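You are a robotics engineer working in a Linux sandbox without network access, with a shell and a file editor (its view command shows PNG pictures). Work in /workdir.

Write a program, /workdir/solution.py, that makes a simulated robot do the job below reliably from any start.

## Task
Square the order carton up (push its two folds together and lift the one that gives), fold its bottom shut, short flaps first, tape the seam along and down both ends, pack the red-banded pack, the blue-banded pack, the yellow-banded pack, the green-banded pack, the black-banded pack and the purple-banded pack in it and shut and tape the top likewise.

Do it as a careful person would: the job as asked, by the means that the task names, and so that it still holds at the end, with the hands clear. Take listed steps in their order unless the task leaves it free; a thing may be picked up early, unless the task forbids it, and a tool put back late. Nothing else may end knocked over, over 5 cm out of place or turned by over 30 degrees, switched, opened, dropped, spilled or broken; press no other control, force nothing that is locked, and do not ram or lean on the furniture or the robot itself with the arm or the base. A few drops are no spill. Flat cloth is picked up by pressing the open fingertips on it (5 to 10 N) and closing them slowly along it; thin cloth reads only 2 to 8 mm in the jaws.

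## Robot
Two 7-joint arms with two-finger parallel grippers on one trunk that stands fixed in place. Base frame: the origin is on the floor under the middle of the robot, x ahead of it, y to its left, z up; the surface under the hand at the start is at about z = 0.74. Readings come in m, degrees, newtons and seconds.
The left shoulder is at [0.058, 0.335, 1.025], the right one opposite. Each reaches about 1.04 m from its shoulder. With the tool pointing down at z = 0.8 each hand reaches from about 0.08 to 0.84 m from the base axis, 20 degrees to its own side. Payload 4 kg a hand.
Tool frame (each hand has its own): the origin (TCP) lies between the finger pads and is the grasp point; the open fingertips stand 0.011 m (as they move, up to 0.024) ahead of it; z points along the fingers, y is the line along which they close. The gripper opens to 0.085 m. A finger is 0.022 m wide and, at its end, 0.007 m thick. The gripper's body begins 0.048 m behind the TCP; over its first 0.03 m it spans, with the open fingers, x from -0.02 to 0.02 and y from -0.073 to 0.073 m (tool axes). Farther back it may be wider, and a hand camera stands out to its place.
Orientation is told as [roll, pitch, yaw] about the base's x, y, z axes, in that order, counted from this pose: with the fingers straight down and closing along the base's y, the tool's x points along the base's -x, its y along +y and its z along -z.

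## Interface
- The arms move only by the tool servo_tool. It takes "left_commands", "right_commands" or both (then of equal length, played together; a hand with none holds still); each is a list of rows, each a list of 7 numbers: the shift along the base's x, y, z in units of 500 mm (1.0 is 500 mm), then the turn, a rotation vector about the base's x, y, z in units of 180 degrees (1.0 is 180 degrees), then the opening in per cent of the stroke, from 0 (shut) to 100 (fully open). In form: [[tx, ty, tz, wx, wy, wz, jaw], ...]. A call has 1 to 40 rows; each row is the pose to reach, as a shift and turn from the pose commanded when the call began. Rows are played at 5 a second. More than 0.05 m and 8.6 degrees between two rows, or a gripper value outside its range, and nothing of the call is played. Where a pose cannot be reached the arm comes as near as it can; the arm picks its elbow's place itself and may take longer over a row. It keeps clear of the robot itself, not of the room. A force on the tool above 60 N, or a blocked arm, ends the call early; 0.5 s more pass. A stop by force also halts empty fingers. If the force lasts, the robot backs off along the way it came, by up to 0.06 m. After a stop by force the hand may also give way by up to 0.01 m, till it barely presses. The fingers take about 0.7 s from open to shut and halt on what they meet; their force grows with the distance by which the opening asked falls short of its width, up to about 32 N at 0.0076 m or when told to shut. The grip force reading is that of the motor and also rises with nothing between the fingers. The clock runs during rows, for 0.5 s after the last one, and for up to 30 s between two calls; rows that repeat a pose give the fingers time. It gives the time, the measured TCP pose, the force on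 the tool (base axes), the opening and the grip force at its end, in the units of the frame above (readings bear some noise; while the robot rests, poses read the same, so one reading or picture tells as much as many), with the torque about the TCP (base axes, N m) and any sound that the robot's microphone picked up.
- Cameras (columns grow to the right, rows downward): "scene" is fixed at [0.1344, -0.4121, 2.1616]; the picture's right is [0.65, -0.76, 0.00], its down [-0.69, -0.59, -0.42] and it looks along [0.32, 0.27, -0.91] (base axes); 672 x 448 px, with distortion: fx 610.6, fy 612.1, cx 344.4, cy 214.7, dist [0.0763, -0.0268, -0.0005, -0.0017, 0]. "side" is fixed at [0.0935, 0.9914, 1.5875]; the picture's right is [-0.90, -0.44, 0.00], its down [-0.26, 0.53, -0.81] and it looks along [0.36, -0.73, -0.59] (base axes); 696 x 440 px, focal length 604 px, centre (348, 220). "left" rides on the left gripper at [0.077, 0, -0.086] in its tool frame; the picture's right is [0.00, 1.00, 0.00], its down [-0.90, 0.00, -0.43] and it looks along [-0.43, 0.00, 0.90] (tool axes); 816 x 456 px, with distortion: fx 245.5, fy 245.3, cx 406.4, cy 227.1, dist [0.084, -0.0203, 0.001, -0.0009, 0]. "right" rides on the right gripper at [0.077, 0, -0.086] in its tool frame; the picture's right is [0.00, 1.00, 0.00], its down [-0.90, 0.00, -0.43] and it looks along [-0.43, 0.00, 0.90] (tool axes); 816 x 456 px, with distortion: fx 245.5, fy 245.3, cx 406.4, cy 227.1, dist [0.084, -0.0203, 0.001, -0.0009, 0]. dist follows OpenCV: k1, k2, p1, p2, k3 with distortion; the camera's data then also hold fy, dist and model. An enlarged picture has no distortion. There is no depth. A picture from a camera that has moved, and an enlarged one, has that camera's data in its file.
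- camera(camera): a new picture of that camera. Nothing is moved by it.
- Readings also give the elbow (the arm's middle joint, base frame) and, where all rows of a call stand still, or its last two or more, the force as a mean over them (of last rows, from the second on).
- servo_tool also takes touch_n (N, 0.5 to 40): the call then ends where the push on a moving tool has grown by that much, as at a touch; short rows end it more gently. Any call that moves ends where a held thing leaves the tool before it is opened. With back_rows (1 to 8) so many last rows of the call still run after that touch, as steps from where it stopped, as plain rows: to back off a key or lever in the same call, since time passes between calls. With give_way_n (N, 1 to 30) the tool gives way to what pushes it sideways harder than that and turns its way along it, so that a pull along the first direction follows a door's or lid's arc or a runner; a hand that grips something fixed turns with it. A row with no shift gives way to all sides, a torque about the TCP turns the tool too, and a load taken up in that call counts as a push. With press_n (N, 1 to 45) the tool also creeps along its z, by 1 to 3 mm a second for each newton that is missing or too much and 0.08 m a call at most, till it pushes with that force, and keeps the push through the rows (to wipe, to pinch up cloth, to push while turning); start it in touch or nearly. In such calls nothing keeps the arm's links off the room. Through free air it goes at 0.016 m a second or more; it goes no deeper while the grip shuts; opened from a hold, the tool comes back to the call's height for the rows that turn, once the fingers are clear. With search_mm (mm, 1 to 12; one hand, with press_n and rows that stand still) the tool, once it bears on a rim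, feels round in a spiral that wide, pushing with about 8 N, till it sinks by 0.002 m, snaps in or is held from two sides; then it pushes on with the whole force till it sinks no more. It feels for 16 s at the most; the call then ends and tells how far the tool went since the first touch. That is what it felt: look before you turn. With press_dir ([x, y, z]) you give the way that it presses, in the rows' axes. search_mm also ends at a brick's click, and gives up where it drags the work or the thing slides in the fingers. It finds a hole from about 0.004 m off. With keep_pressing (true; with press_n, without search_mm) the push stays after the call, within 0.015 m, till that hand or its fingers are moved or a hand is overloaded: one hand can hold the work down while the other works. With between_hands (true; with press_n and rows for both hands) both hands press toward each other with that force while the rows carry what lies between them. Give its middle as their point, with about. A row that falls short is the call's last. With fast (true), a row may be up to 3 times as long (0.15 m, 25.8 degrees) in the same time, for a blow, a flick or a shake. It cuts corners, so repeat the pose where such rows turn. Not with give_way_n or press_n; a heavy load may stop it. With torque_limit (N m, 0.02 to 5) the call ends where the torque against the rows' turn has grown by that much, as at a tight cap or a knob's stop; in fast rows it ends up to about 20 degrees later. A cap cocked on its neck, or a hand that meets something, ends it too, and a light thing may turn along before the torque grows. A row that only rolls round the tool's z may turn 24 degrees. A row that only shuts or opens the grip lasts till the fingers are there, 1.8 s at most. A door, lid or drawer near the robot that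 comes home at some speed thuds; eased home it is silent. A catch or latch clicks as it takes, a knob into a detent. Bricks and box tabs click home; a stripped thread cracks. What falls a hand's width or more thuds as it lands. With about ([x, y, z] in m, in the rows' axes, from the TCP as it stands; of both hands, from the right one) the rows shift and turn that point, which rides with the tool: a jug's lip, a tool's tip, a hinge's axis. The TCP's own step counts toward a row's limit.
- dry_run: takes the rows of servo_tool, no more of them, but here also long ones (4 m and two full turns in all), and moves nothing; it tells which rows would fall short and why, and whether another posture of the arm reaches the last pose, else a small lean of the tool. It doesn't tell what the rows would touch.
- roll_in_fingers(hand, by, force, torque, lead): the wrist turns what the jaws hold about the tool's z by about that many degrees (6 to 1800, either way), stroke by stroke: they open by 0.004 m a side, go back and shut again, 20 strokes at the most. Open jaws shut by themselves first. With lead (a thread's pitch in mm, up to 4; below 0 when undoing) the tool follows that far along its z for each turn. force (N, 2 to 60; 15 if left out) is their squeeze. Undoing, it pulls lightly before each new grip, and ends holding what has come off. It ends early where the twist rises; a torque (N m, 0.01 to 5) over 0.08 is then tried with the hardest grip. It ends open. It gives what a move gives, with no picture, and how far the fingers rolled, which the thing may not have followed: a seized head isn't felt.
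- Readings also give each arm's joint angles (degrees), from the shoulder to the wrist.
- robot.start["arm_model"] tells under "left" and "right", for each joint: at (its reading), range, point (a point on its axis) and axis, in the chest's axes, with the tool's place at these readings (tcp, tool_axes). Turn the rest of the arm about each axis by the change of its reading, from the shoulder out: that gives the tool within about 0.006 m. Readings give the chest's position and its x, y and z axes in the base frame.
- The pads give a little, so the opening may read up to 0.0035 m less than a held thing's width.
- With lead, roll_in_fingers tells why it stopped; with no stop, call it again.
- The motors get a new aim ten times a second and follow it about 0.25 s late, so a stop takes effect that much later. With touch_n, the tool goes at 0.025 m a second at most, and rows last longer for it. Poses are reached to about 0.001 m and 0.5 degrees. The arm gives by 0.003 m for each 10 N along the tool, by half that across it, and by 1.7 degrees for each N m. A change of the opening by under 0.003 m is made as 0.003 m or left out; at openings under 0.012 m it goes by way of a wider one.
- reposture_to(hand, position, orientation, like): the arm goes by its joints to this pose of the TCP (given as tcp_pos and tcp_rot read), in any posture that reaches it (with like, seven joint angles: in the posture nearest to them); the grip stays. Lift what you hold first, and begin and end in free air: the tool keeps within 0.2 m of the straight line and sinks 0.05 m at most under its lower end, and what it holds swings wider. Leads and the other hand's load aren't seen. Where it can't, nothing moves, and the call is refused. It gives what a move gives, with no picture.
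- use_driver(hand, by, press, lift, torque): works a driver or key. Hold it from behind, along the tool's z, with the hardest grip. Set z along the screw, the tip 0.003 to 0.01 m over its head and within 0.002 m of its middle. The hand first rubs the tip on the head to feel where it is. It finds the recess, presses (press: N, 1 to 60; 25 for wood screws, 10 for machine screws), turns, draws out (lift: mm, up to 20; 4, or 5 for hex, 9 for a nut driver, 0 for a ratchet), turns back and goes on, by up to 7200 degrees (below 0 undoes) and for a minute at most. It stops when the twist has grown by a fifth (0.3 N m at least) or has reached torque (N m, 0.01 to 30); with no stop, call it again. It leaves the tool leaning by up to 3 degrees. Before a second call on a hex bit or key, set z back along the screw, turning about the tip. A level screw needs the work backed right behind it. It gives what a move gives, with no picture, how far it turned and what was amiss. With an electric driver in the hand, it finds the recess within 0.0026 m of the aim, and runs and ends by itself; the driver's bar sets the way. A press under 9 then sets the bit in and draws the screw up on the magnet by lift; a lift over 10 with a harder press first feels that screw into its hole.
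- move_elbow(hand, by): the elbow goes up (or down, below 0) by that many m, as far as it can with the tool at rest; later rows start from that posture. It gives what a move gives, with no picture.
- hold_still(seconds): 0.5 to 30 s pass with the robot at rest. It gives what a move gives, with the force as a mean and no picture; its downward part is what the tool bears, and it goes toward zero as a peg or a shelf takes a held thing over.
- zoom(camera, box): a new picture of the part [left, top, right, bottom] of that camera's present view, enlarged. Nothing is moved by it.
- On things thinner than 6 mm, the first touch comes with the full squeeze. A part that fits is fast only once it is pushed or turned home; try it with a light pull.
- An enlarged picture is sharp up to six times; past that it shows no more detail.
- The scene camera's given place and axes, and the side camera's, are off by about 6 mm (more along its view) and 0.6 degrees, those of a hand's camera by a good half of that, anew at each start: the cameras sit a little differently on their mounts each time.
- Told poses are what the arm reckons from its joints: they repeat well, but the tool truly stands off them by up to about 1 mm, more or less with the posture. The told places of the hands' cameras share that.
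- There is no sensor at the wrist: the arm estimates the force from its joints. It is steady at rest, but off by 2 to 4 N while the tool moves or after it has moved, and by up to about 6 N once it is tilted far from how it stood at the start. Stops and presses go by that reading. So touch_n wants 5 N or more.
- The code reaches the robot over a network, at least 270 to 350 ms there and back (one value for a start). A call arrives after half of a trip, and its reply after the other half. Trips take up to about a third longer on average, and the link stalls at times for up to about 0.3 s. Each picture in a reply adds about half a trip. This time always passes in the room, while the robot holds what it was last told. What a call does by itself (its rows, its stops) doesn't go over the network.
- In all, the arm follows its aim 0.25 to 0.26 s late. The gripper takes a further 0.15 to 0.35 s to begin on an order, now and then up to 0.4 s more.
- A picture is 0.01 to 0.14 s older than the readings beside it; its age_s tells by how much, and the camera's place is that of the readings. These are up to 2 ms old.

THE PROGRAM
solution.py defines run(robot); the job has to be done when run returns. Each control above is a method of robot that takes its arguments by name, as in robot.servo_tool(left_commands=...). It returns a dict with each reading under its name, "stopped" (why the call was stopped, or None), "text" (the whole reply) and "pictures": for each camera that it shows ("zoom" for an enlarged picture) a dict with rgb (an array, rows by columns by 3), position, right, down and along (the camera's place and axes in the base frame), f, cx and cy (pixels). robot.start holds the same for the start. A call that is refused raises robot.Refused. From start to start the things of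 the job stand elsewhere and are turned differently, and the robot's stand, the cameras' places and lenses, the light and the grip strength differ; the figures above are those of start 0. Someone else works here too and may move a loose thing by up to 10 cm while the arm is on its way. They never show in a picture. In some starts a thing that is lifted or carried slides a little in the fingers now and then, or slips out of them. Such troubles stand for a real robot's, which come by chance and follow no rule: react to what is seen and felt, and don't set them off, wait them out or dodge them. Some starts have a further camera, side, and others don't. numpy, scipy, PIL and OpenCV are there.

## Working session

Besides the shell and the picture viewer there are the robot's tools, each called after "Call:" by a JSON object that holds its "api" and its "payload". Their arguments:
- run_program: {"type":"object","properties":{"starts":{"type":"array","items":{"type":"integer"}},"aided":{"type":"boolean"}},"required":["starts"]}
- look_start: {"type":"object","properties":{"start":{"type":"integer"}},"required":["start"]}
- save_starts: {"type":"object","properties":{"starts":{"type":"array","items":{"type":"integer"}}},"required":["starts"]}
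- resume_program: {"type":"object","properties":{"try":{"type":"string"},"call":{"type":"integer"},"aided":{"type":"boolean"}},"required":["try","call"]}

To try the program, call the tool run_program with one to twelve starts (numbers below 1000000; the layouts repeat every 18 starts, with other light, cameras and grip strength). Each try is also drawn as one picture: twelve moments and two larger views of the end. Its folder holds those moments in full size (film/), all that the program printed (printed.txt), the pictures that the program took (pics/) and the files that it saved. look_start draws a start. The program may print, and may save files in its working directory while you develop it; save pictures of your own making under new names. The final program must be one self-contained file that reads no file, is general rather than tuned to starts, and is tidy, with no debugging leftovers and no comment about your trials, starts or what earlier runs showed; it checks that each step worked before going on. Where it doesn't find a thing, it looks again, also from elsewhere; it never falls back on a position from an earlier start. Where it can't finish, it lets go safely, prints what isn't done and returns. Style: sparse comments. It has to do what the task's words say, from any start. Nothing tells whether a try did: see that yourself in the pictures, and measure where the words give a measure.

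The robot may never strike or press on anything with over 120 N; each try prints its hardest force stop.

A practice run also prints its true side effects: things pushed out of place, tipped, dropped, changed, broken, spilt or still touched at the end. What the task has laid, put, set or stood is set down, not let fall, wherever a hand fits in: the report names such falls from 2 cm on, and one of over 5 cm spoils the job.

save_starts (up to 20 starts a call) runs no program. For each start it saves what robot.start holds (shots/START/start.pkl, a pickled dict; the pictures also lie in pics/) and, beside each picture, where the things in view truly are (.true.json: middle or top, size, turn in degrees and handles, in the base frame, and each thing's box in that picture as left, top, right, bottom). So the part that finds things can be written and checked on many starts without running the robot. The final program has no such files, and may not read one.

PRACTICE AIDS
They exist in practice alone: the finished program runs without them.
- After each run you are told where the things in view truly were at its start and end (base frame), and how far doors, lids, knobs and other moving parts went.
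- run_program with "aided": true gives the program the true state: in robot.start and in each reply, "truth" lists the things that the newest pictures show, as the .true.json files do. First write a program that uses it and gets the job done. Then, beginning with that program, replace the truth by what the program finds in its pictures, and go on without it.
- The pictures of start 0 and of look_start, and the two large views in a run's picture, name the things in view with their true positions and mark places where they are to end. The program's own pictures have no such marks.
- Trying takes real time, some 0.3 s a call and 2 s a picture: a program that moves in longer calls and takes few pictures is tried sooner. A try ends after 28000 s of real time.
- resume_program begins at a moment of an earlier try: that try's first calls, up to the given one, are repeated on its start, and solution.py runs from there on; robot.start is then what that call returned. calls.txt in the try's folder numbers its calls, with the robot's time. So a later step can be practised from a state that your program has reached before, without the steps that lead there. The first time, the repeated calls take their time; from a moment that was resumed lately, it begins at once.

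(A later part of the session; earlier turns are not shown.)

View /workdir/pics/m.png

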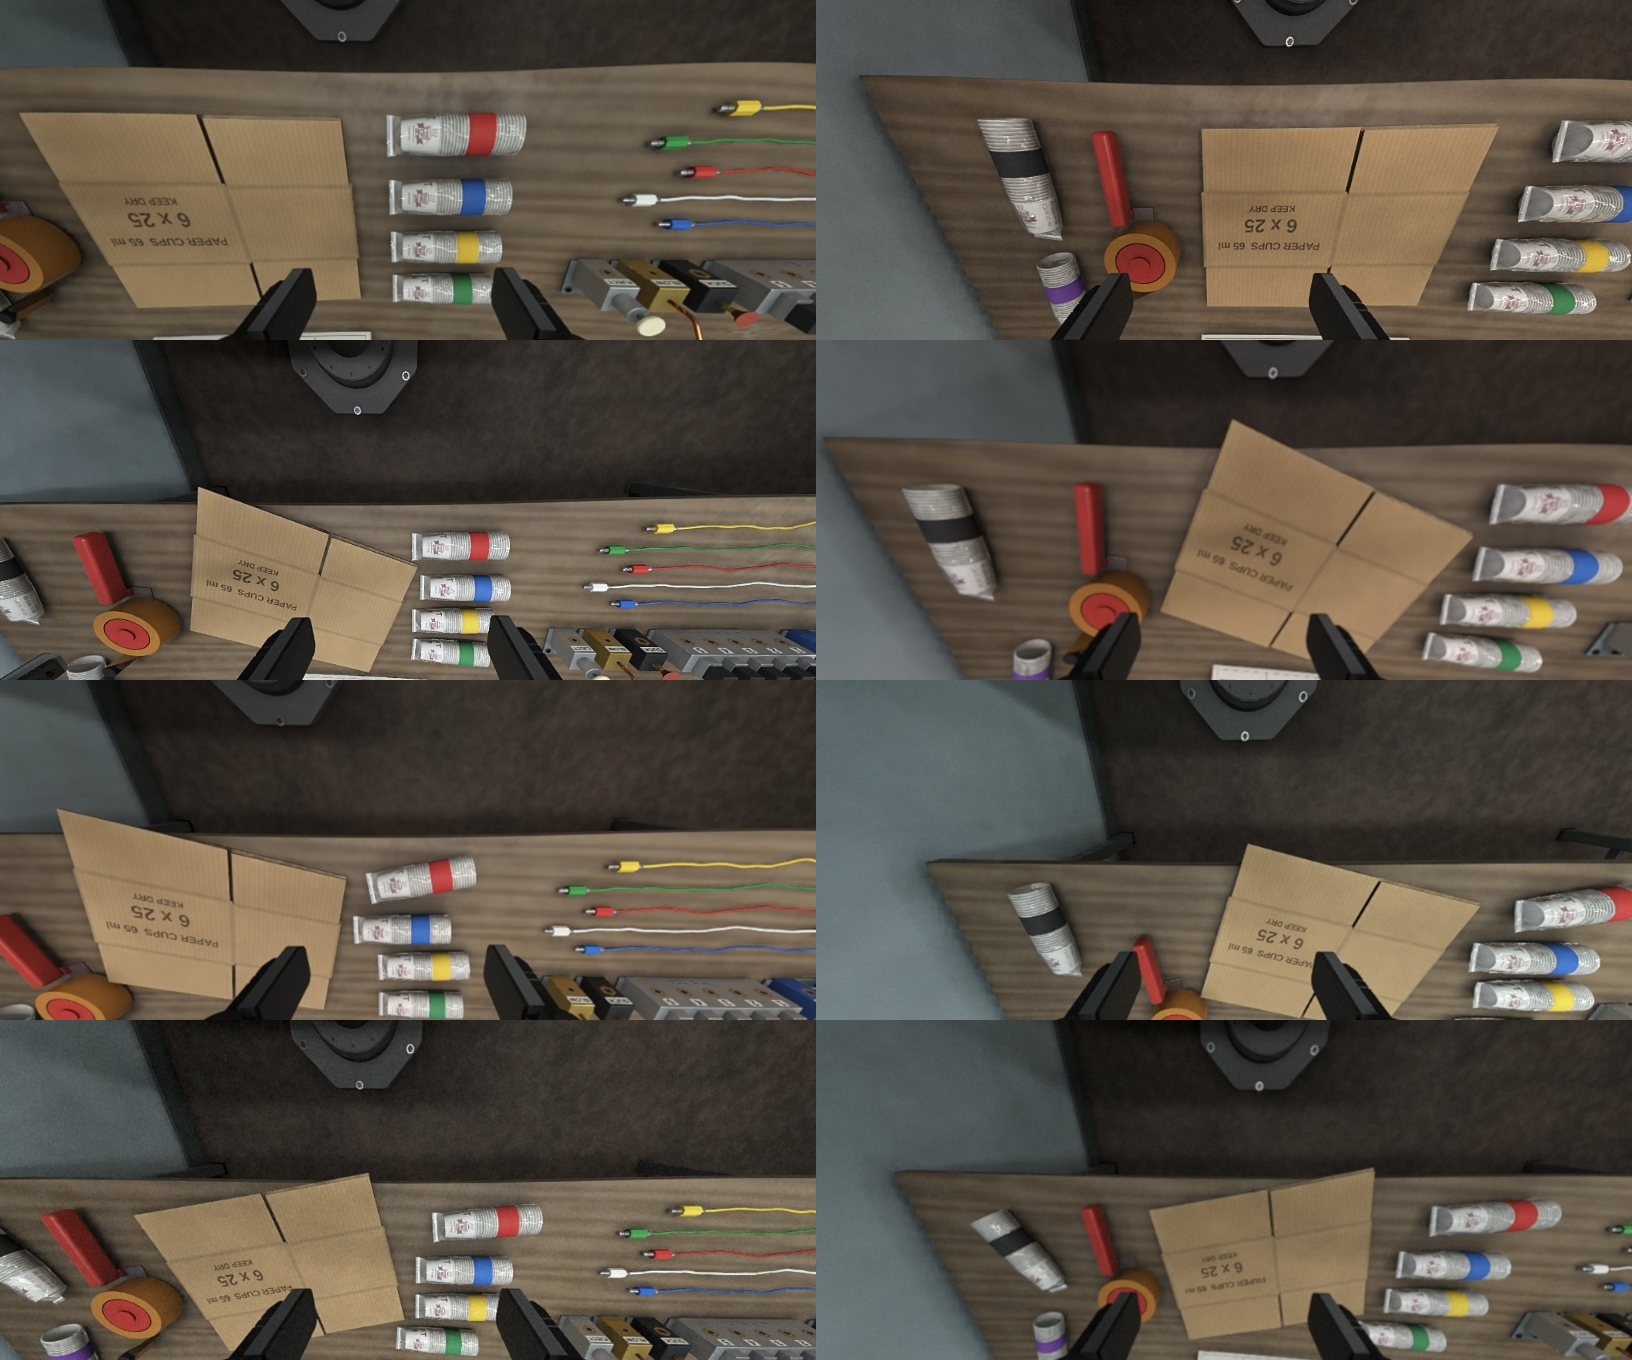

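```bash
cd /workdir; ls; ls dev; wc -l dev/*.py
```

```text
__pycache__
dev
mk
mk2
mont.py
pics
pr
runs
shots
solution.py
start0
tr.py
an1.py
core.py
core_v1.py
dbg.py
e1.py
e2.py
e3.py
e4.py
fake.py
fit.py
geo.py
hull.py
kin.py
lib0.py
off
see.py
steps.py
t1.py
t2.py
t3.py
t4.py
   10 dev/an1.py
  429 dev/core.py
  390 dev/core_v1.py
   74 dev/dbg.py
   25 dev/e1.py
    7 dev/e2.py
   11 dev/e3.py
   14 dev/e4.py
   73 dev/fake.py
   11 dev/fit.py
   13 dev/geo.py
    3 dev/hull.py
   39 dev/kin.py
  176 dev/lib0.py
    0 dev/see.py
  155 dev/steps.py
    8 dev/t1.py
   11 dev/t2.py
   14 dev/t3.py
   28 dev/t4.py
 1491 total
```

```bash
cd /workdir; cat dev/core.py
```

```text
"""Squares a carton, tapes its bottom, packs it and tapes its top."""
from collections import namedtuple

import cv2
import numpy as np
from scipy import ndimage
from scipy.optimize import least_squares
from scipy.spatial.transform import Rotation

X, Y, Z = np.eye(3)
DOWN = np.diag([-1.0, 1.0, -1.0])
SIDE = {"left": 1, "right": -1}
TABLE = 0.74

# Arm: upper arm, forearm, wrist to TCP; the mast stands behind the chest.
UPPER, FORE, HAND = 0.4208, 0.3143, 0.3095
MAST = np.array([-0.06, 0.0])
PAD = 0.011

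Plan = namedtuple("Plan", "q margin cost acts")


class Trouble(Exception):
    pass


class Slipped(Trouble):
    pass


def V(*values):
    return np.array(values, float)


def norm(v):
    return np.linalg.norm(v, axis=-1)


def unit(v):
    v = np.asarray(v, float)
    return v / norm(v)[..., None]


def sincos(degrees):
    return np.sin(np.radians(degrees)), np.cos(np.radians(degrees))


def rot(axis, degrees):
    return Rotation.from_rotvec(unit(axis) * np.radians(degrees)).as_matrix()


def rotvec(R):
    return Rotation.from_matrix(R).as_rotvec()


def heading(v):
    return np.degrees(np.arctan2(v[1], v[0]))


def wrap(degrees, period=360):
    return (degrees + period / 2) % period - period / 2


def pointing(fingers, camera):
    """Tool axes with the fingers along one direction and the camera toward another."""
    z = unit(fingers)
    x = unit(camera - z * (camera @ z))
    return np.column_stack([x, np.cross(z, x), z])


def leaning(toward, degrees, camera=None):
    s, c = sincos(degrees)
    return pointing(-toward * s - Z * c, toward if camera is None else camera)


def tip_length(jaw):
    return 0.0245 - 0.05715 * (1 - np.sqrt(1 - ((jaw * 0.000425 - 0.005) / 0.05715) ** 2))


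def tips_at(point, R, jaw, x=0.0, y=0.0):
    """Waypoint that puts the place (x, y) of the fingertips' end on a point."""
    return point - R @ V(x, y, tip_length(jaw)), R, jaw


def shifted(waypoint, by):
    return (waypoint[0] + by, *waypoint[1:])


def steps_between(a, b, step, turn):
    angle = np.degrees(norm(rotvec(b[1] @ a[1].T)))
    return max(1, int(np.ceil(max(norm(b[0] - a[0]) / step, angle / turn) - 1e-6)))


def between(a, b, count):
    turn = rotvec(b[1] @ a[1].T)
    return [(a[0] + f * (b[0] - a[0]), Rotation.from_rotvec(f * turn).as_matrix() @ a[1], *b[2:])
            for f in np.arange(1, count + 1) / count]


def filled(path):
    poses = [path[0]]
    for a, b in zip(path, path[1:]):
        poses += between(a, b, steps_between(a, b, 0.025, 5))
    return poses


def free_ways(a, b):
    """Ways from a to b: straight or bowed, rolling the hand one way round or the other."""
    axis = np.cross(a[1][:, 2], b[1][:, 2]) + 1e-9 * X
    tilt = np.degrees(np.arctan2(norm(axis), a[1][:, 2] @ b[1][:, 2]))
    roll = np.degrees(rotvec((rot(axis, tilt) @ a[1]).T @ b[1])[2])
    return [[(a[0] + f * (b[0] - a[0]) + np.sin(np.pi * f) * bow, rot(axis, f * tilt) @ a[1] @ rot(Z, f * r), b[2])
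             for f in np.arange(1, 9) / 8]
            for bow in (0 * Z, V(-0.02, 0, 0.1), V(-0.1, 0, 0.04)) for r in (roll, roll - np.copysign(360, roll))]


def merit(plan):
    return min(plan.margin, 20) - plan.cost


def thinned(plans):
    """The best plan for each posture."""
    return list({tuple(np.round(p.q / 15)): p for p in sorted(plans, key=merit)}.values())


class Arm:
    """Kinematics of one arm, for many postures at a time."""

    def __init__(self, model, chest, axes):
        self.zero = V(*model["at"])
        self.low, self.high = np.array(model["range"]).T
        self.points = np.array(model["point"]) @ axes + chest
        self.axes = unit(np.array(model["axis"]) @ axes)
        self.tcp = V(*model["tcp"]) @ axes + chest
        self.tool = (np.array(model["tool_axes"]) @ axes).T

    def forward(self, q):
        R, t = np.tile(np.eye(3), (len(q), 1, 1)), np.zeros((len(q), 3))
        points, axes = [], []
        for point, axis, angle in zip(self.points, self.axes, (q - self.zero).T):
            points.append(R @ point + t)
            axes.append(R @ axis)
            s, c = sincos(angle[:, None, None])
            K = np.cross(np.eye(3), axis)
            R = R @ (np.eye(3) + s * K + (1 - c) * (K @ K))
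            t = points[-1] - R @ point
        return R @ self.tcp + t, R @ self.tool, np.stack(points, 1), np.stack(axes, 1)

    def solve(self, q, pose, elbow=None, rounds=3):
        """Least joint motion to a pose, which is also how the arm follows its rows."""
        for _ in range(rounds):
            p, R, points, axes = self.forward(q)
            J = [np.cross(axes, p[:, None] - points), 0.3 * axes]
            e = [pose[0] - p, 0.3 * rotvec(pose[1] @ R.transpose(0, 2, 1))]
            if elbow is not None:
                J.append(0.1 * np.cross(axes, points[:, 3:4] - points) * (np.arange(7) < 3)[:, None])
                e.append(0.1 * (elbow - points[:, 3]))
            J, e = np.concatenate(J, 2), np.concatenate(e, 1)
            dq = np.linalg.solve(J @ J.transpose(0, 2, 1) + 2e-5 * np.eye(7), J @ e[..., None])[..., 0]
            q = q + np.degrees(dq * np.minimum(1, 0.3 / (abs(dq).max(1, keepdims=True) + 1e-9)))
        return q, norm(e[:, :6])

    def postures(self, pose):
        shoulder = self.points[1]
        line = pose[0] - HAND * pose[1][:, 2] - shoulder
        along = (UPPER ** 2 - FORE ** 2 + line @ line) / (2 * norm(line))
        u = unit(line)
        up = unit(Z - u * u[2])
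        s, c = sincos(np.arange(-80, 81, 10)[:, None])
        elbows = shoulder + along * u + np.sqrt(max(UPPER ** 2 - along ** 2, 1e-6)) * (c * up + s * np.cross(up, u))
        q = self.solve(np.tile(self.zero, (len(s), 1)), pose, elbows, 40)[0]
        q = np.where(wrap(q[:, 1:2]) > 0, q, q * V(1, -1, 1, 1, 1, 1, 1) + V(180, 0, 180, 0, 0, 0, 0))
        q = np.vstack([q, q * V(1, 1, 1, 1, 1, -1, 1) + V(0, 0, 0, 0, 180, 0, 180)])
        return wrap(self.solve(q, pose, rounds=4)[0])

    def slack(self, q):
        """Degrees left to the nearest joint's end."""
        return (np.minimum(q - self.low, self.high - q) * V(1, 1, 1, 3, 1, 2, 1)).min(1)

    def balls(self, q, load):
        """Middles and radii of balls that cover the arm, the hand and its load."""
        p, R, points, _ = self.forward(q)
        links = [points[:, i] + f * (points[:, i + 2] - points[:, i]) for i in (1, 3) for f in (0.25, 0.5, 0.75, 1)]
        tool = np.array([(0, 0, -0.23, 0.05), (0.02, 0, -0.16, 0.07), (0.077, 0, -0.086, 0.025),
                         (0, 0, -0.08, 0.07), (0, 0.035, 0, 0.025), (0, -0.035, 0, 0.025), *load])
        middles = np.concatenate([np.stack(links, 1), p[:, None] + tool[:, :3] @ R.transpose(0, 2, 1)], 1)
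        return middles, np.r_[np.full(len(links), 0.05), tool[:, 3]]


class Bot:
    """Moves the hands through waypoints (position, axes, opening) given in the base frame."""

    def __init__(self, robot):
        self.robot = robot
        self.now = start = robot.start
        chest, axes = V(*start["chest position"]), np.array(start["chest axes"])
        self.arm = {h: Arm(start["arm_model"][h], chest, axes) for h in SIDE}
        self.aim = {h: (*self.pose(h), 100.0) for h in SIDE}
        self.load = {h: [] for h in SIDE}
        self.wall = start["right_elbow"][1] - 0.07
        self.things = []
        self.heard = ""

    def pose(self, hand):
        R = Rotation.from_euler("xyz", self.now[hand + "_tcp_rot"], degrees=True).as_matrix()
        return V(*self.now[hand + "_tcp_pos"]), R @ DOWN

    def joints(self, hand):
        return np.array([self.now[hand + "_joint angles"]], float)

    def force(self, hand):
        return V(*self.now[hand + "_ft_force"])

    def width(self, hand):
        return self.now[hand + "_gripper_width"]

    def move(self, speed=0.2, turn=40, hold=0, **paths):
        """Plays the hands' waypoints together."""
        paths = {h: p if isinstance(p, list) else [p] for h, p in paths.items()}
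        last, rows = dict(self.aim), {h: [] for h in SIDE}
        for i in range(max(map(len, paths.values()))):
            goal = {h: paths[h][i] if i < len(paths.get(h, ())) else last[h] for h in SIDE}
            count = max(steps_between(last[h], goal[h], speed / 5, turn / 5) for h in SIDE)
            for h in SIDE:
                rows[h] += between(last[h], goal[h], count)
            last = goal
        rows = {h: r + r[-1:] * hold for h, r in rows.items()}
        hands, stops = list(paths), 0
        self.heard = ""
        while rows["left"]:
            done = self.play({h: rows[h][:40] for h in hands})
            rows = {h: r[done:] for h, r in rows.items()}
            stopped = self.now["stopped"]
            self.check_loads()
            if stopped:
                stops += 1
                if "left the tool" not in stopped or stops > 6:
                    raise Trouble(stopped.split(";")[0])
                hands = list(SIDE)
                count = max(steps_between(self.aim[h], rows[h][0], speed / 5, turn / 5) for h in SIDE)
                rows = {h: between(self.aim[h], r[0], count) + r[1:] for h, r in rows.items()}

    def play(self, rows):
        """One call; returns how many rows were played."""
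        commands = {}
        for h, poses in rows.items():
            p0, R0, _ = self.aim[h]
            commands[h + "_commands"] = [np.r_[(p - p0) / 0.5, rotvec(R @ R0.T) / np.pi, jaw].tolist()
                                         for p, R, jaw in poses]
        self.now = self.robot.servo_tool(**commands)
        text, stopped = self.now["text"], self.now["stopped"]
        self.heard += " ".join(line for line in text.splitlines() if line.startswith("heard"))
        done = len(poses)
        if stopped:
            words = stopped.split()
            done = int(words[3].strip(":,")) - 1 if words[:3] == ["stopped", "in", "row"] else done - 1
        for h, poses in rows.items():
            self.aim[h] = poses[min(done, len(poses) - 1)]
        if stopped or "hand out of reach" in text:
            self.aim = {h: (*self.pose(h), self.aim[h][2]) for h in SIDE}
        if not stopped and "hand out of reach" in text:
            raise Trouble("a pose is out of reach")
        return done

    def check_loads(self):
        for h in SIDE:
            if self.load[h] and (h + " hand): the held thing left" in (self.now["stopped"] or "") or self.width(h) < 0.012):
                self.now = self.robot.hold_still(seconds=1)
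                if self.width(h) < 0.012 or self.now[h + "_gripper_force"] < 3:
                    self.load[h] = []
                    raise Slipped("the %s hand lost its load" % h)

    def shift(self, speed=0.2, hold=0, **by):
        self.move(speed, hold=hold, **{h: shifted(self.aim[h], d) for h, d in by.items()})

    def grip(self, hand, jaw):
        self.move(hold=2, **{hand: (*self.aim[hand][:2], jaw)})

    def room(self, hand, q, travelling=True):
        """Least clearance of the arm in mm; on free ways the things on the table count too."""
        middles, radii = self.arm[hand].balls(q, self.load[hand])
        elbow = 0.25 * np.minimum(SIDE[hand] * middles[:, 3:4, 1] + 0.05, middles[:, 3:4, 2] - TABLE - 0.3) + radii
        gaps = [middles[..., 1] - self.wall, np.minimum(norm(middles[..., :2] - MAST) - 0.06, elbow)]
        if travelling:
            other = "left" if hand == "right" else "right"
            theirs, their_radii = self.arm[other].balls(self.joints(other), self.load[other])
            gaps.append((norm(middles[:, :, None] - theirs[0]) - their_radii).min(2) - 0.01)
            gaps.append(middles[..., 2] - TABLE - 0.06)
            gaps += [thing.distance(middles) for thing in self.things]
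        return 1000 * (np.array(gaps) - radii).min(2)

    def margin(self, hand, q, allowance):
        room = self.room(hand, q, False) if allowance is None else self.room(hand, q) + allowance
        return np.minimum(self.arm[hand].slack(q), room.min(0))

    def foresee(self, hand, q, path, allowance=None):
        """Worst margin (degrees or mm) along a path for each posture, and the postures at its end."""
        arm, margins = self.arm[hand], []
        for pose in filled(path):
            after, miss = arm.solve(q, pose)
            margins += [self.margin(hand, after, allowance), 40 - abs(after - q).max(1), 50 - 2e4 * miss]
            q = after
        return np.min(margins, 0), q

    def swung(self, hand, plans, goals, allowance):
        """The plans, carried on by the joints straight to each of these postures."""
        more = []
        for plan in plans:
            ways = np.linspace(plan.q + 0 * goals, goals, 21).reshape(-1, 7)
            tcp = self.arm[hand].forward(ways)[0].reshape(21, -1, 3)
            stray = norm(tcp - np.linspace(tcp[0], tcp[-1], 21)).max(0)
            sink = np.minimum(tcp[0, :, 2], tcp[-1, :, 2]) - tcp[..., 2].min(0)
            room = self.margin(hand, ways, allowance).reshape(21, -1).min(0)
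            margins = np.min([room, 1000 * (0.19 - stray), 1000 * (0.05 - sink)], 0)
            more += [Plan(q, min(m, plan.margin), plan.cost + 2 + 0.01 * norm(q - plan.q), plan.acts + [(self.swing, q)])
                     for q, m in zip(goals, margins) if m > 0]
        return thinned(more)

    def elbowed(self, hand, plans, pose, allowance):
        """The plans, and each followed by raising or lowering the elbow, which stays on its side of the top."""
        arm, more = self.arm[hand], list(plans)
        for step in (8, -8) if plans else ():
            q = np.array([p.q for p in plans])
            margins = np.array([p.margin for p in plans])
            shoulder, elbow, wrist = arm.forward(q)[2][:, 1::2].transpose(1, 0, 2)
            across = unit(np.cross(wrist - shoulder, Z))
            aside = ((elbow - shoulder) * across).sum(1)
            for k in range(1, 11):
                place = shoulder + Rotation.from_rotvec(unit(wrist - shoulder) * np.radians(step * k)).apply(elbow - shoulder)
                q = arm.solve(arm.solve(q, pose, place)[0], pose, rounds=1)[0]
                sure = np.minimum(abs(aside), ((place - shoulder) * across).sum(1) * np.sign(aside)) > 0.015
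                margins = np.where(sure, np.minimum(margins, self.margin(hand, q, allowance)), -1)
                more += [Plan(q[i], margins[i], p.cost + 1 + 0.1 * k, p.acts + [(self.elbow_to, place[i, 2])])
                         for i, p in enumerate(plans) if margins[i] > 0]
        return thinned(more)

    def followed(self, hand, plans, path, allowance=None, acts=(), cost=0):
        """The plans that can go on along a path."""
        if not plans:
            return []
        margins, ends = self.foresee(hand, np.array([p.q for p in plans]), path, allowance)
        return [Plan(q, min(m, p.margin), p.cost + cost, p.acts + list(acts))
                for p, m, q in zip(plans, margins, ends) if m > 0]

    def travelled(self, hand, plans, start, goal, effort, allowance=None):
        """The plans, carried on through free air; more effort brings in the elbow and longer ways."""
        ways = free_ways(start, goal)[:1 if effort < 2 else 2 if allowance is None else 6]
        if effort >= 2:
            plans = self.elbowed(hand, plans, start, allowance)
        plans = thinned([p for i, way in enumerate(ways)
                         for p in self.followed(hand, plans, [start] + way, allowance, [(self.glide, way)], 0.3 * i)])
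        return self.elbowed(hand, plans, goal, allowance) if effort else plans

    def onward(self, hand, plans, paths, effort):
        """The plans from which all the paths can be run, with the margin that is left for that."""
        plans = self.followed(hand, plans, paths[0], acts=[None])
        for before, path in zip(paths, paths[1:]):
            plans = self.followed(hand, self.travelled(hand, plans, before[-1], path[0], effort + 1), path)
        return [p._replace(acts=p.acts[:p.acts.index(None)]) for p in plans]

    def plans(self, hand, paths, effort):
        """Ways to the first path; efforts 3 to 5 swing by the joints at the goal, at the start or all the way."""
        arm, here, start, goal = self.arm[hand], self.joints(hand), self.aim[hand], paths[0][0]
        goals = arm.postures(goal)
        allowance = np.maximum(0, 16 - np.minimum(self.room(hand, here), self.room(hand, goals).max(1, keepdims=True)))
        plans = [Plan(here[0], 99, 0, [])]
        if effort >= 4:
            plans = self.swung(hand, plans, arm.postures(start) if effort == 4 else goals, allowance)
        if effort < 5:
            plans = self.travelled(hand, plans, start, goal, effort, allowance)
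        if effort == 3:
            plans = self.swung(hand, sorted(plans, key=merit)[-3:], goals, allowance)
        return self.onward(hand, plans, paths, effort)

    def reach(self, hand, *paths):
        """Goes through free air to the first path's start, in a posture that suits all the paths."""
        paths = [p if isinstance(p, list) else [p] for p in paths]
        efforts = [0, 1, 2, 3, 4] if self.load[hand] else [0, 1, 2, 5, 3, 4]
        for _ in range(5):
            found = []
            for effort in efforts:
                if not any(p.margin > 9 for p, _ in found):
                    found += [(p, effort) for p in self.plans(hand, paths, effort)]
            if not found:
                break
            best, effort = max(found, key=lambda f: merit(f[0]))
            try:
                for act, what in best.acts:
                    act(hand, what)
            except self.robot.Refused:
                efforts.remove(effort)
                continue
            if best.acts[-1][0] != self.glide:
                self.glide(hand, paths[0][0])
            arrived = self.onward(hand, [Plan(self.joints(hand)[0], 99, 0, [])], paths, effort)
            if any(p.margin > min(7, best.margin / 2) for p in arrived):
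                return
        raise Trouble("the %s arm finds no clear way" % hand)

    def ease(self, hand, path):
        """Moves the elbow, with the hand at rest, if the path needs it."""
        plans = self.elbowed(hand, [Plan(self.joints(hand)[0], 99, 0, [])], self.aim[hand], None)
        plans = self.followed(hand, plans, [self.aim[hand]] + path)
        if not plans:
            raise Trouble("the %s arm cannot go on" % hand)
        aim = self.aim[hand]
        for act, what in max(plans, key=merit).acts:
            act(hand, what)
            self.glide(hand, aim)

    def glide(self, hand, way):
        self.move(**{hand: way})

    def elbow_to(self, hand, height):
        self.settle(hand, self.robot.move_elbow(hand=hand, by=float(height - self.now[hand + "_elbow"][2])))

    def swing(self, hand, q):
        p, R = self.arm[hand].forward(q[None])[:2]
        angles = Rotation.from_matrix(R[0] @ DOWN).as_euler("xyz", degrees=True)
        self.settle(hand, self.robot.reposture_to(hand=hand, position=p[0].tolist(),
                                                  orientation=angles.tolist(), like=q.tolist()))

    def settle(self, hand, reply):
        self.now = reply
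        for h in SIDE if reply["stopped"] else [hand]:
            self.aim[h] = (*self.pose(h), self.aim[h][2])
        self.check_loads()
        if reply["stopped"]:
            raise Trouble(reply["stopped"].split(";")[0])
```

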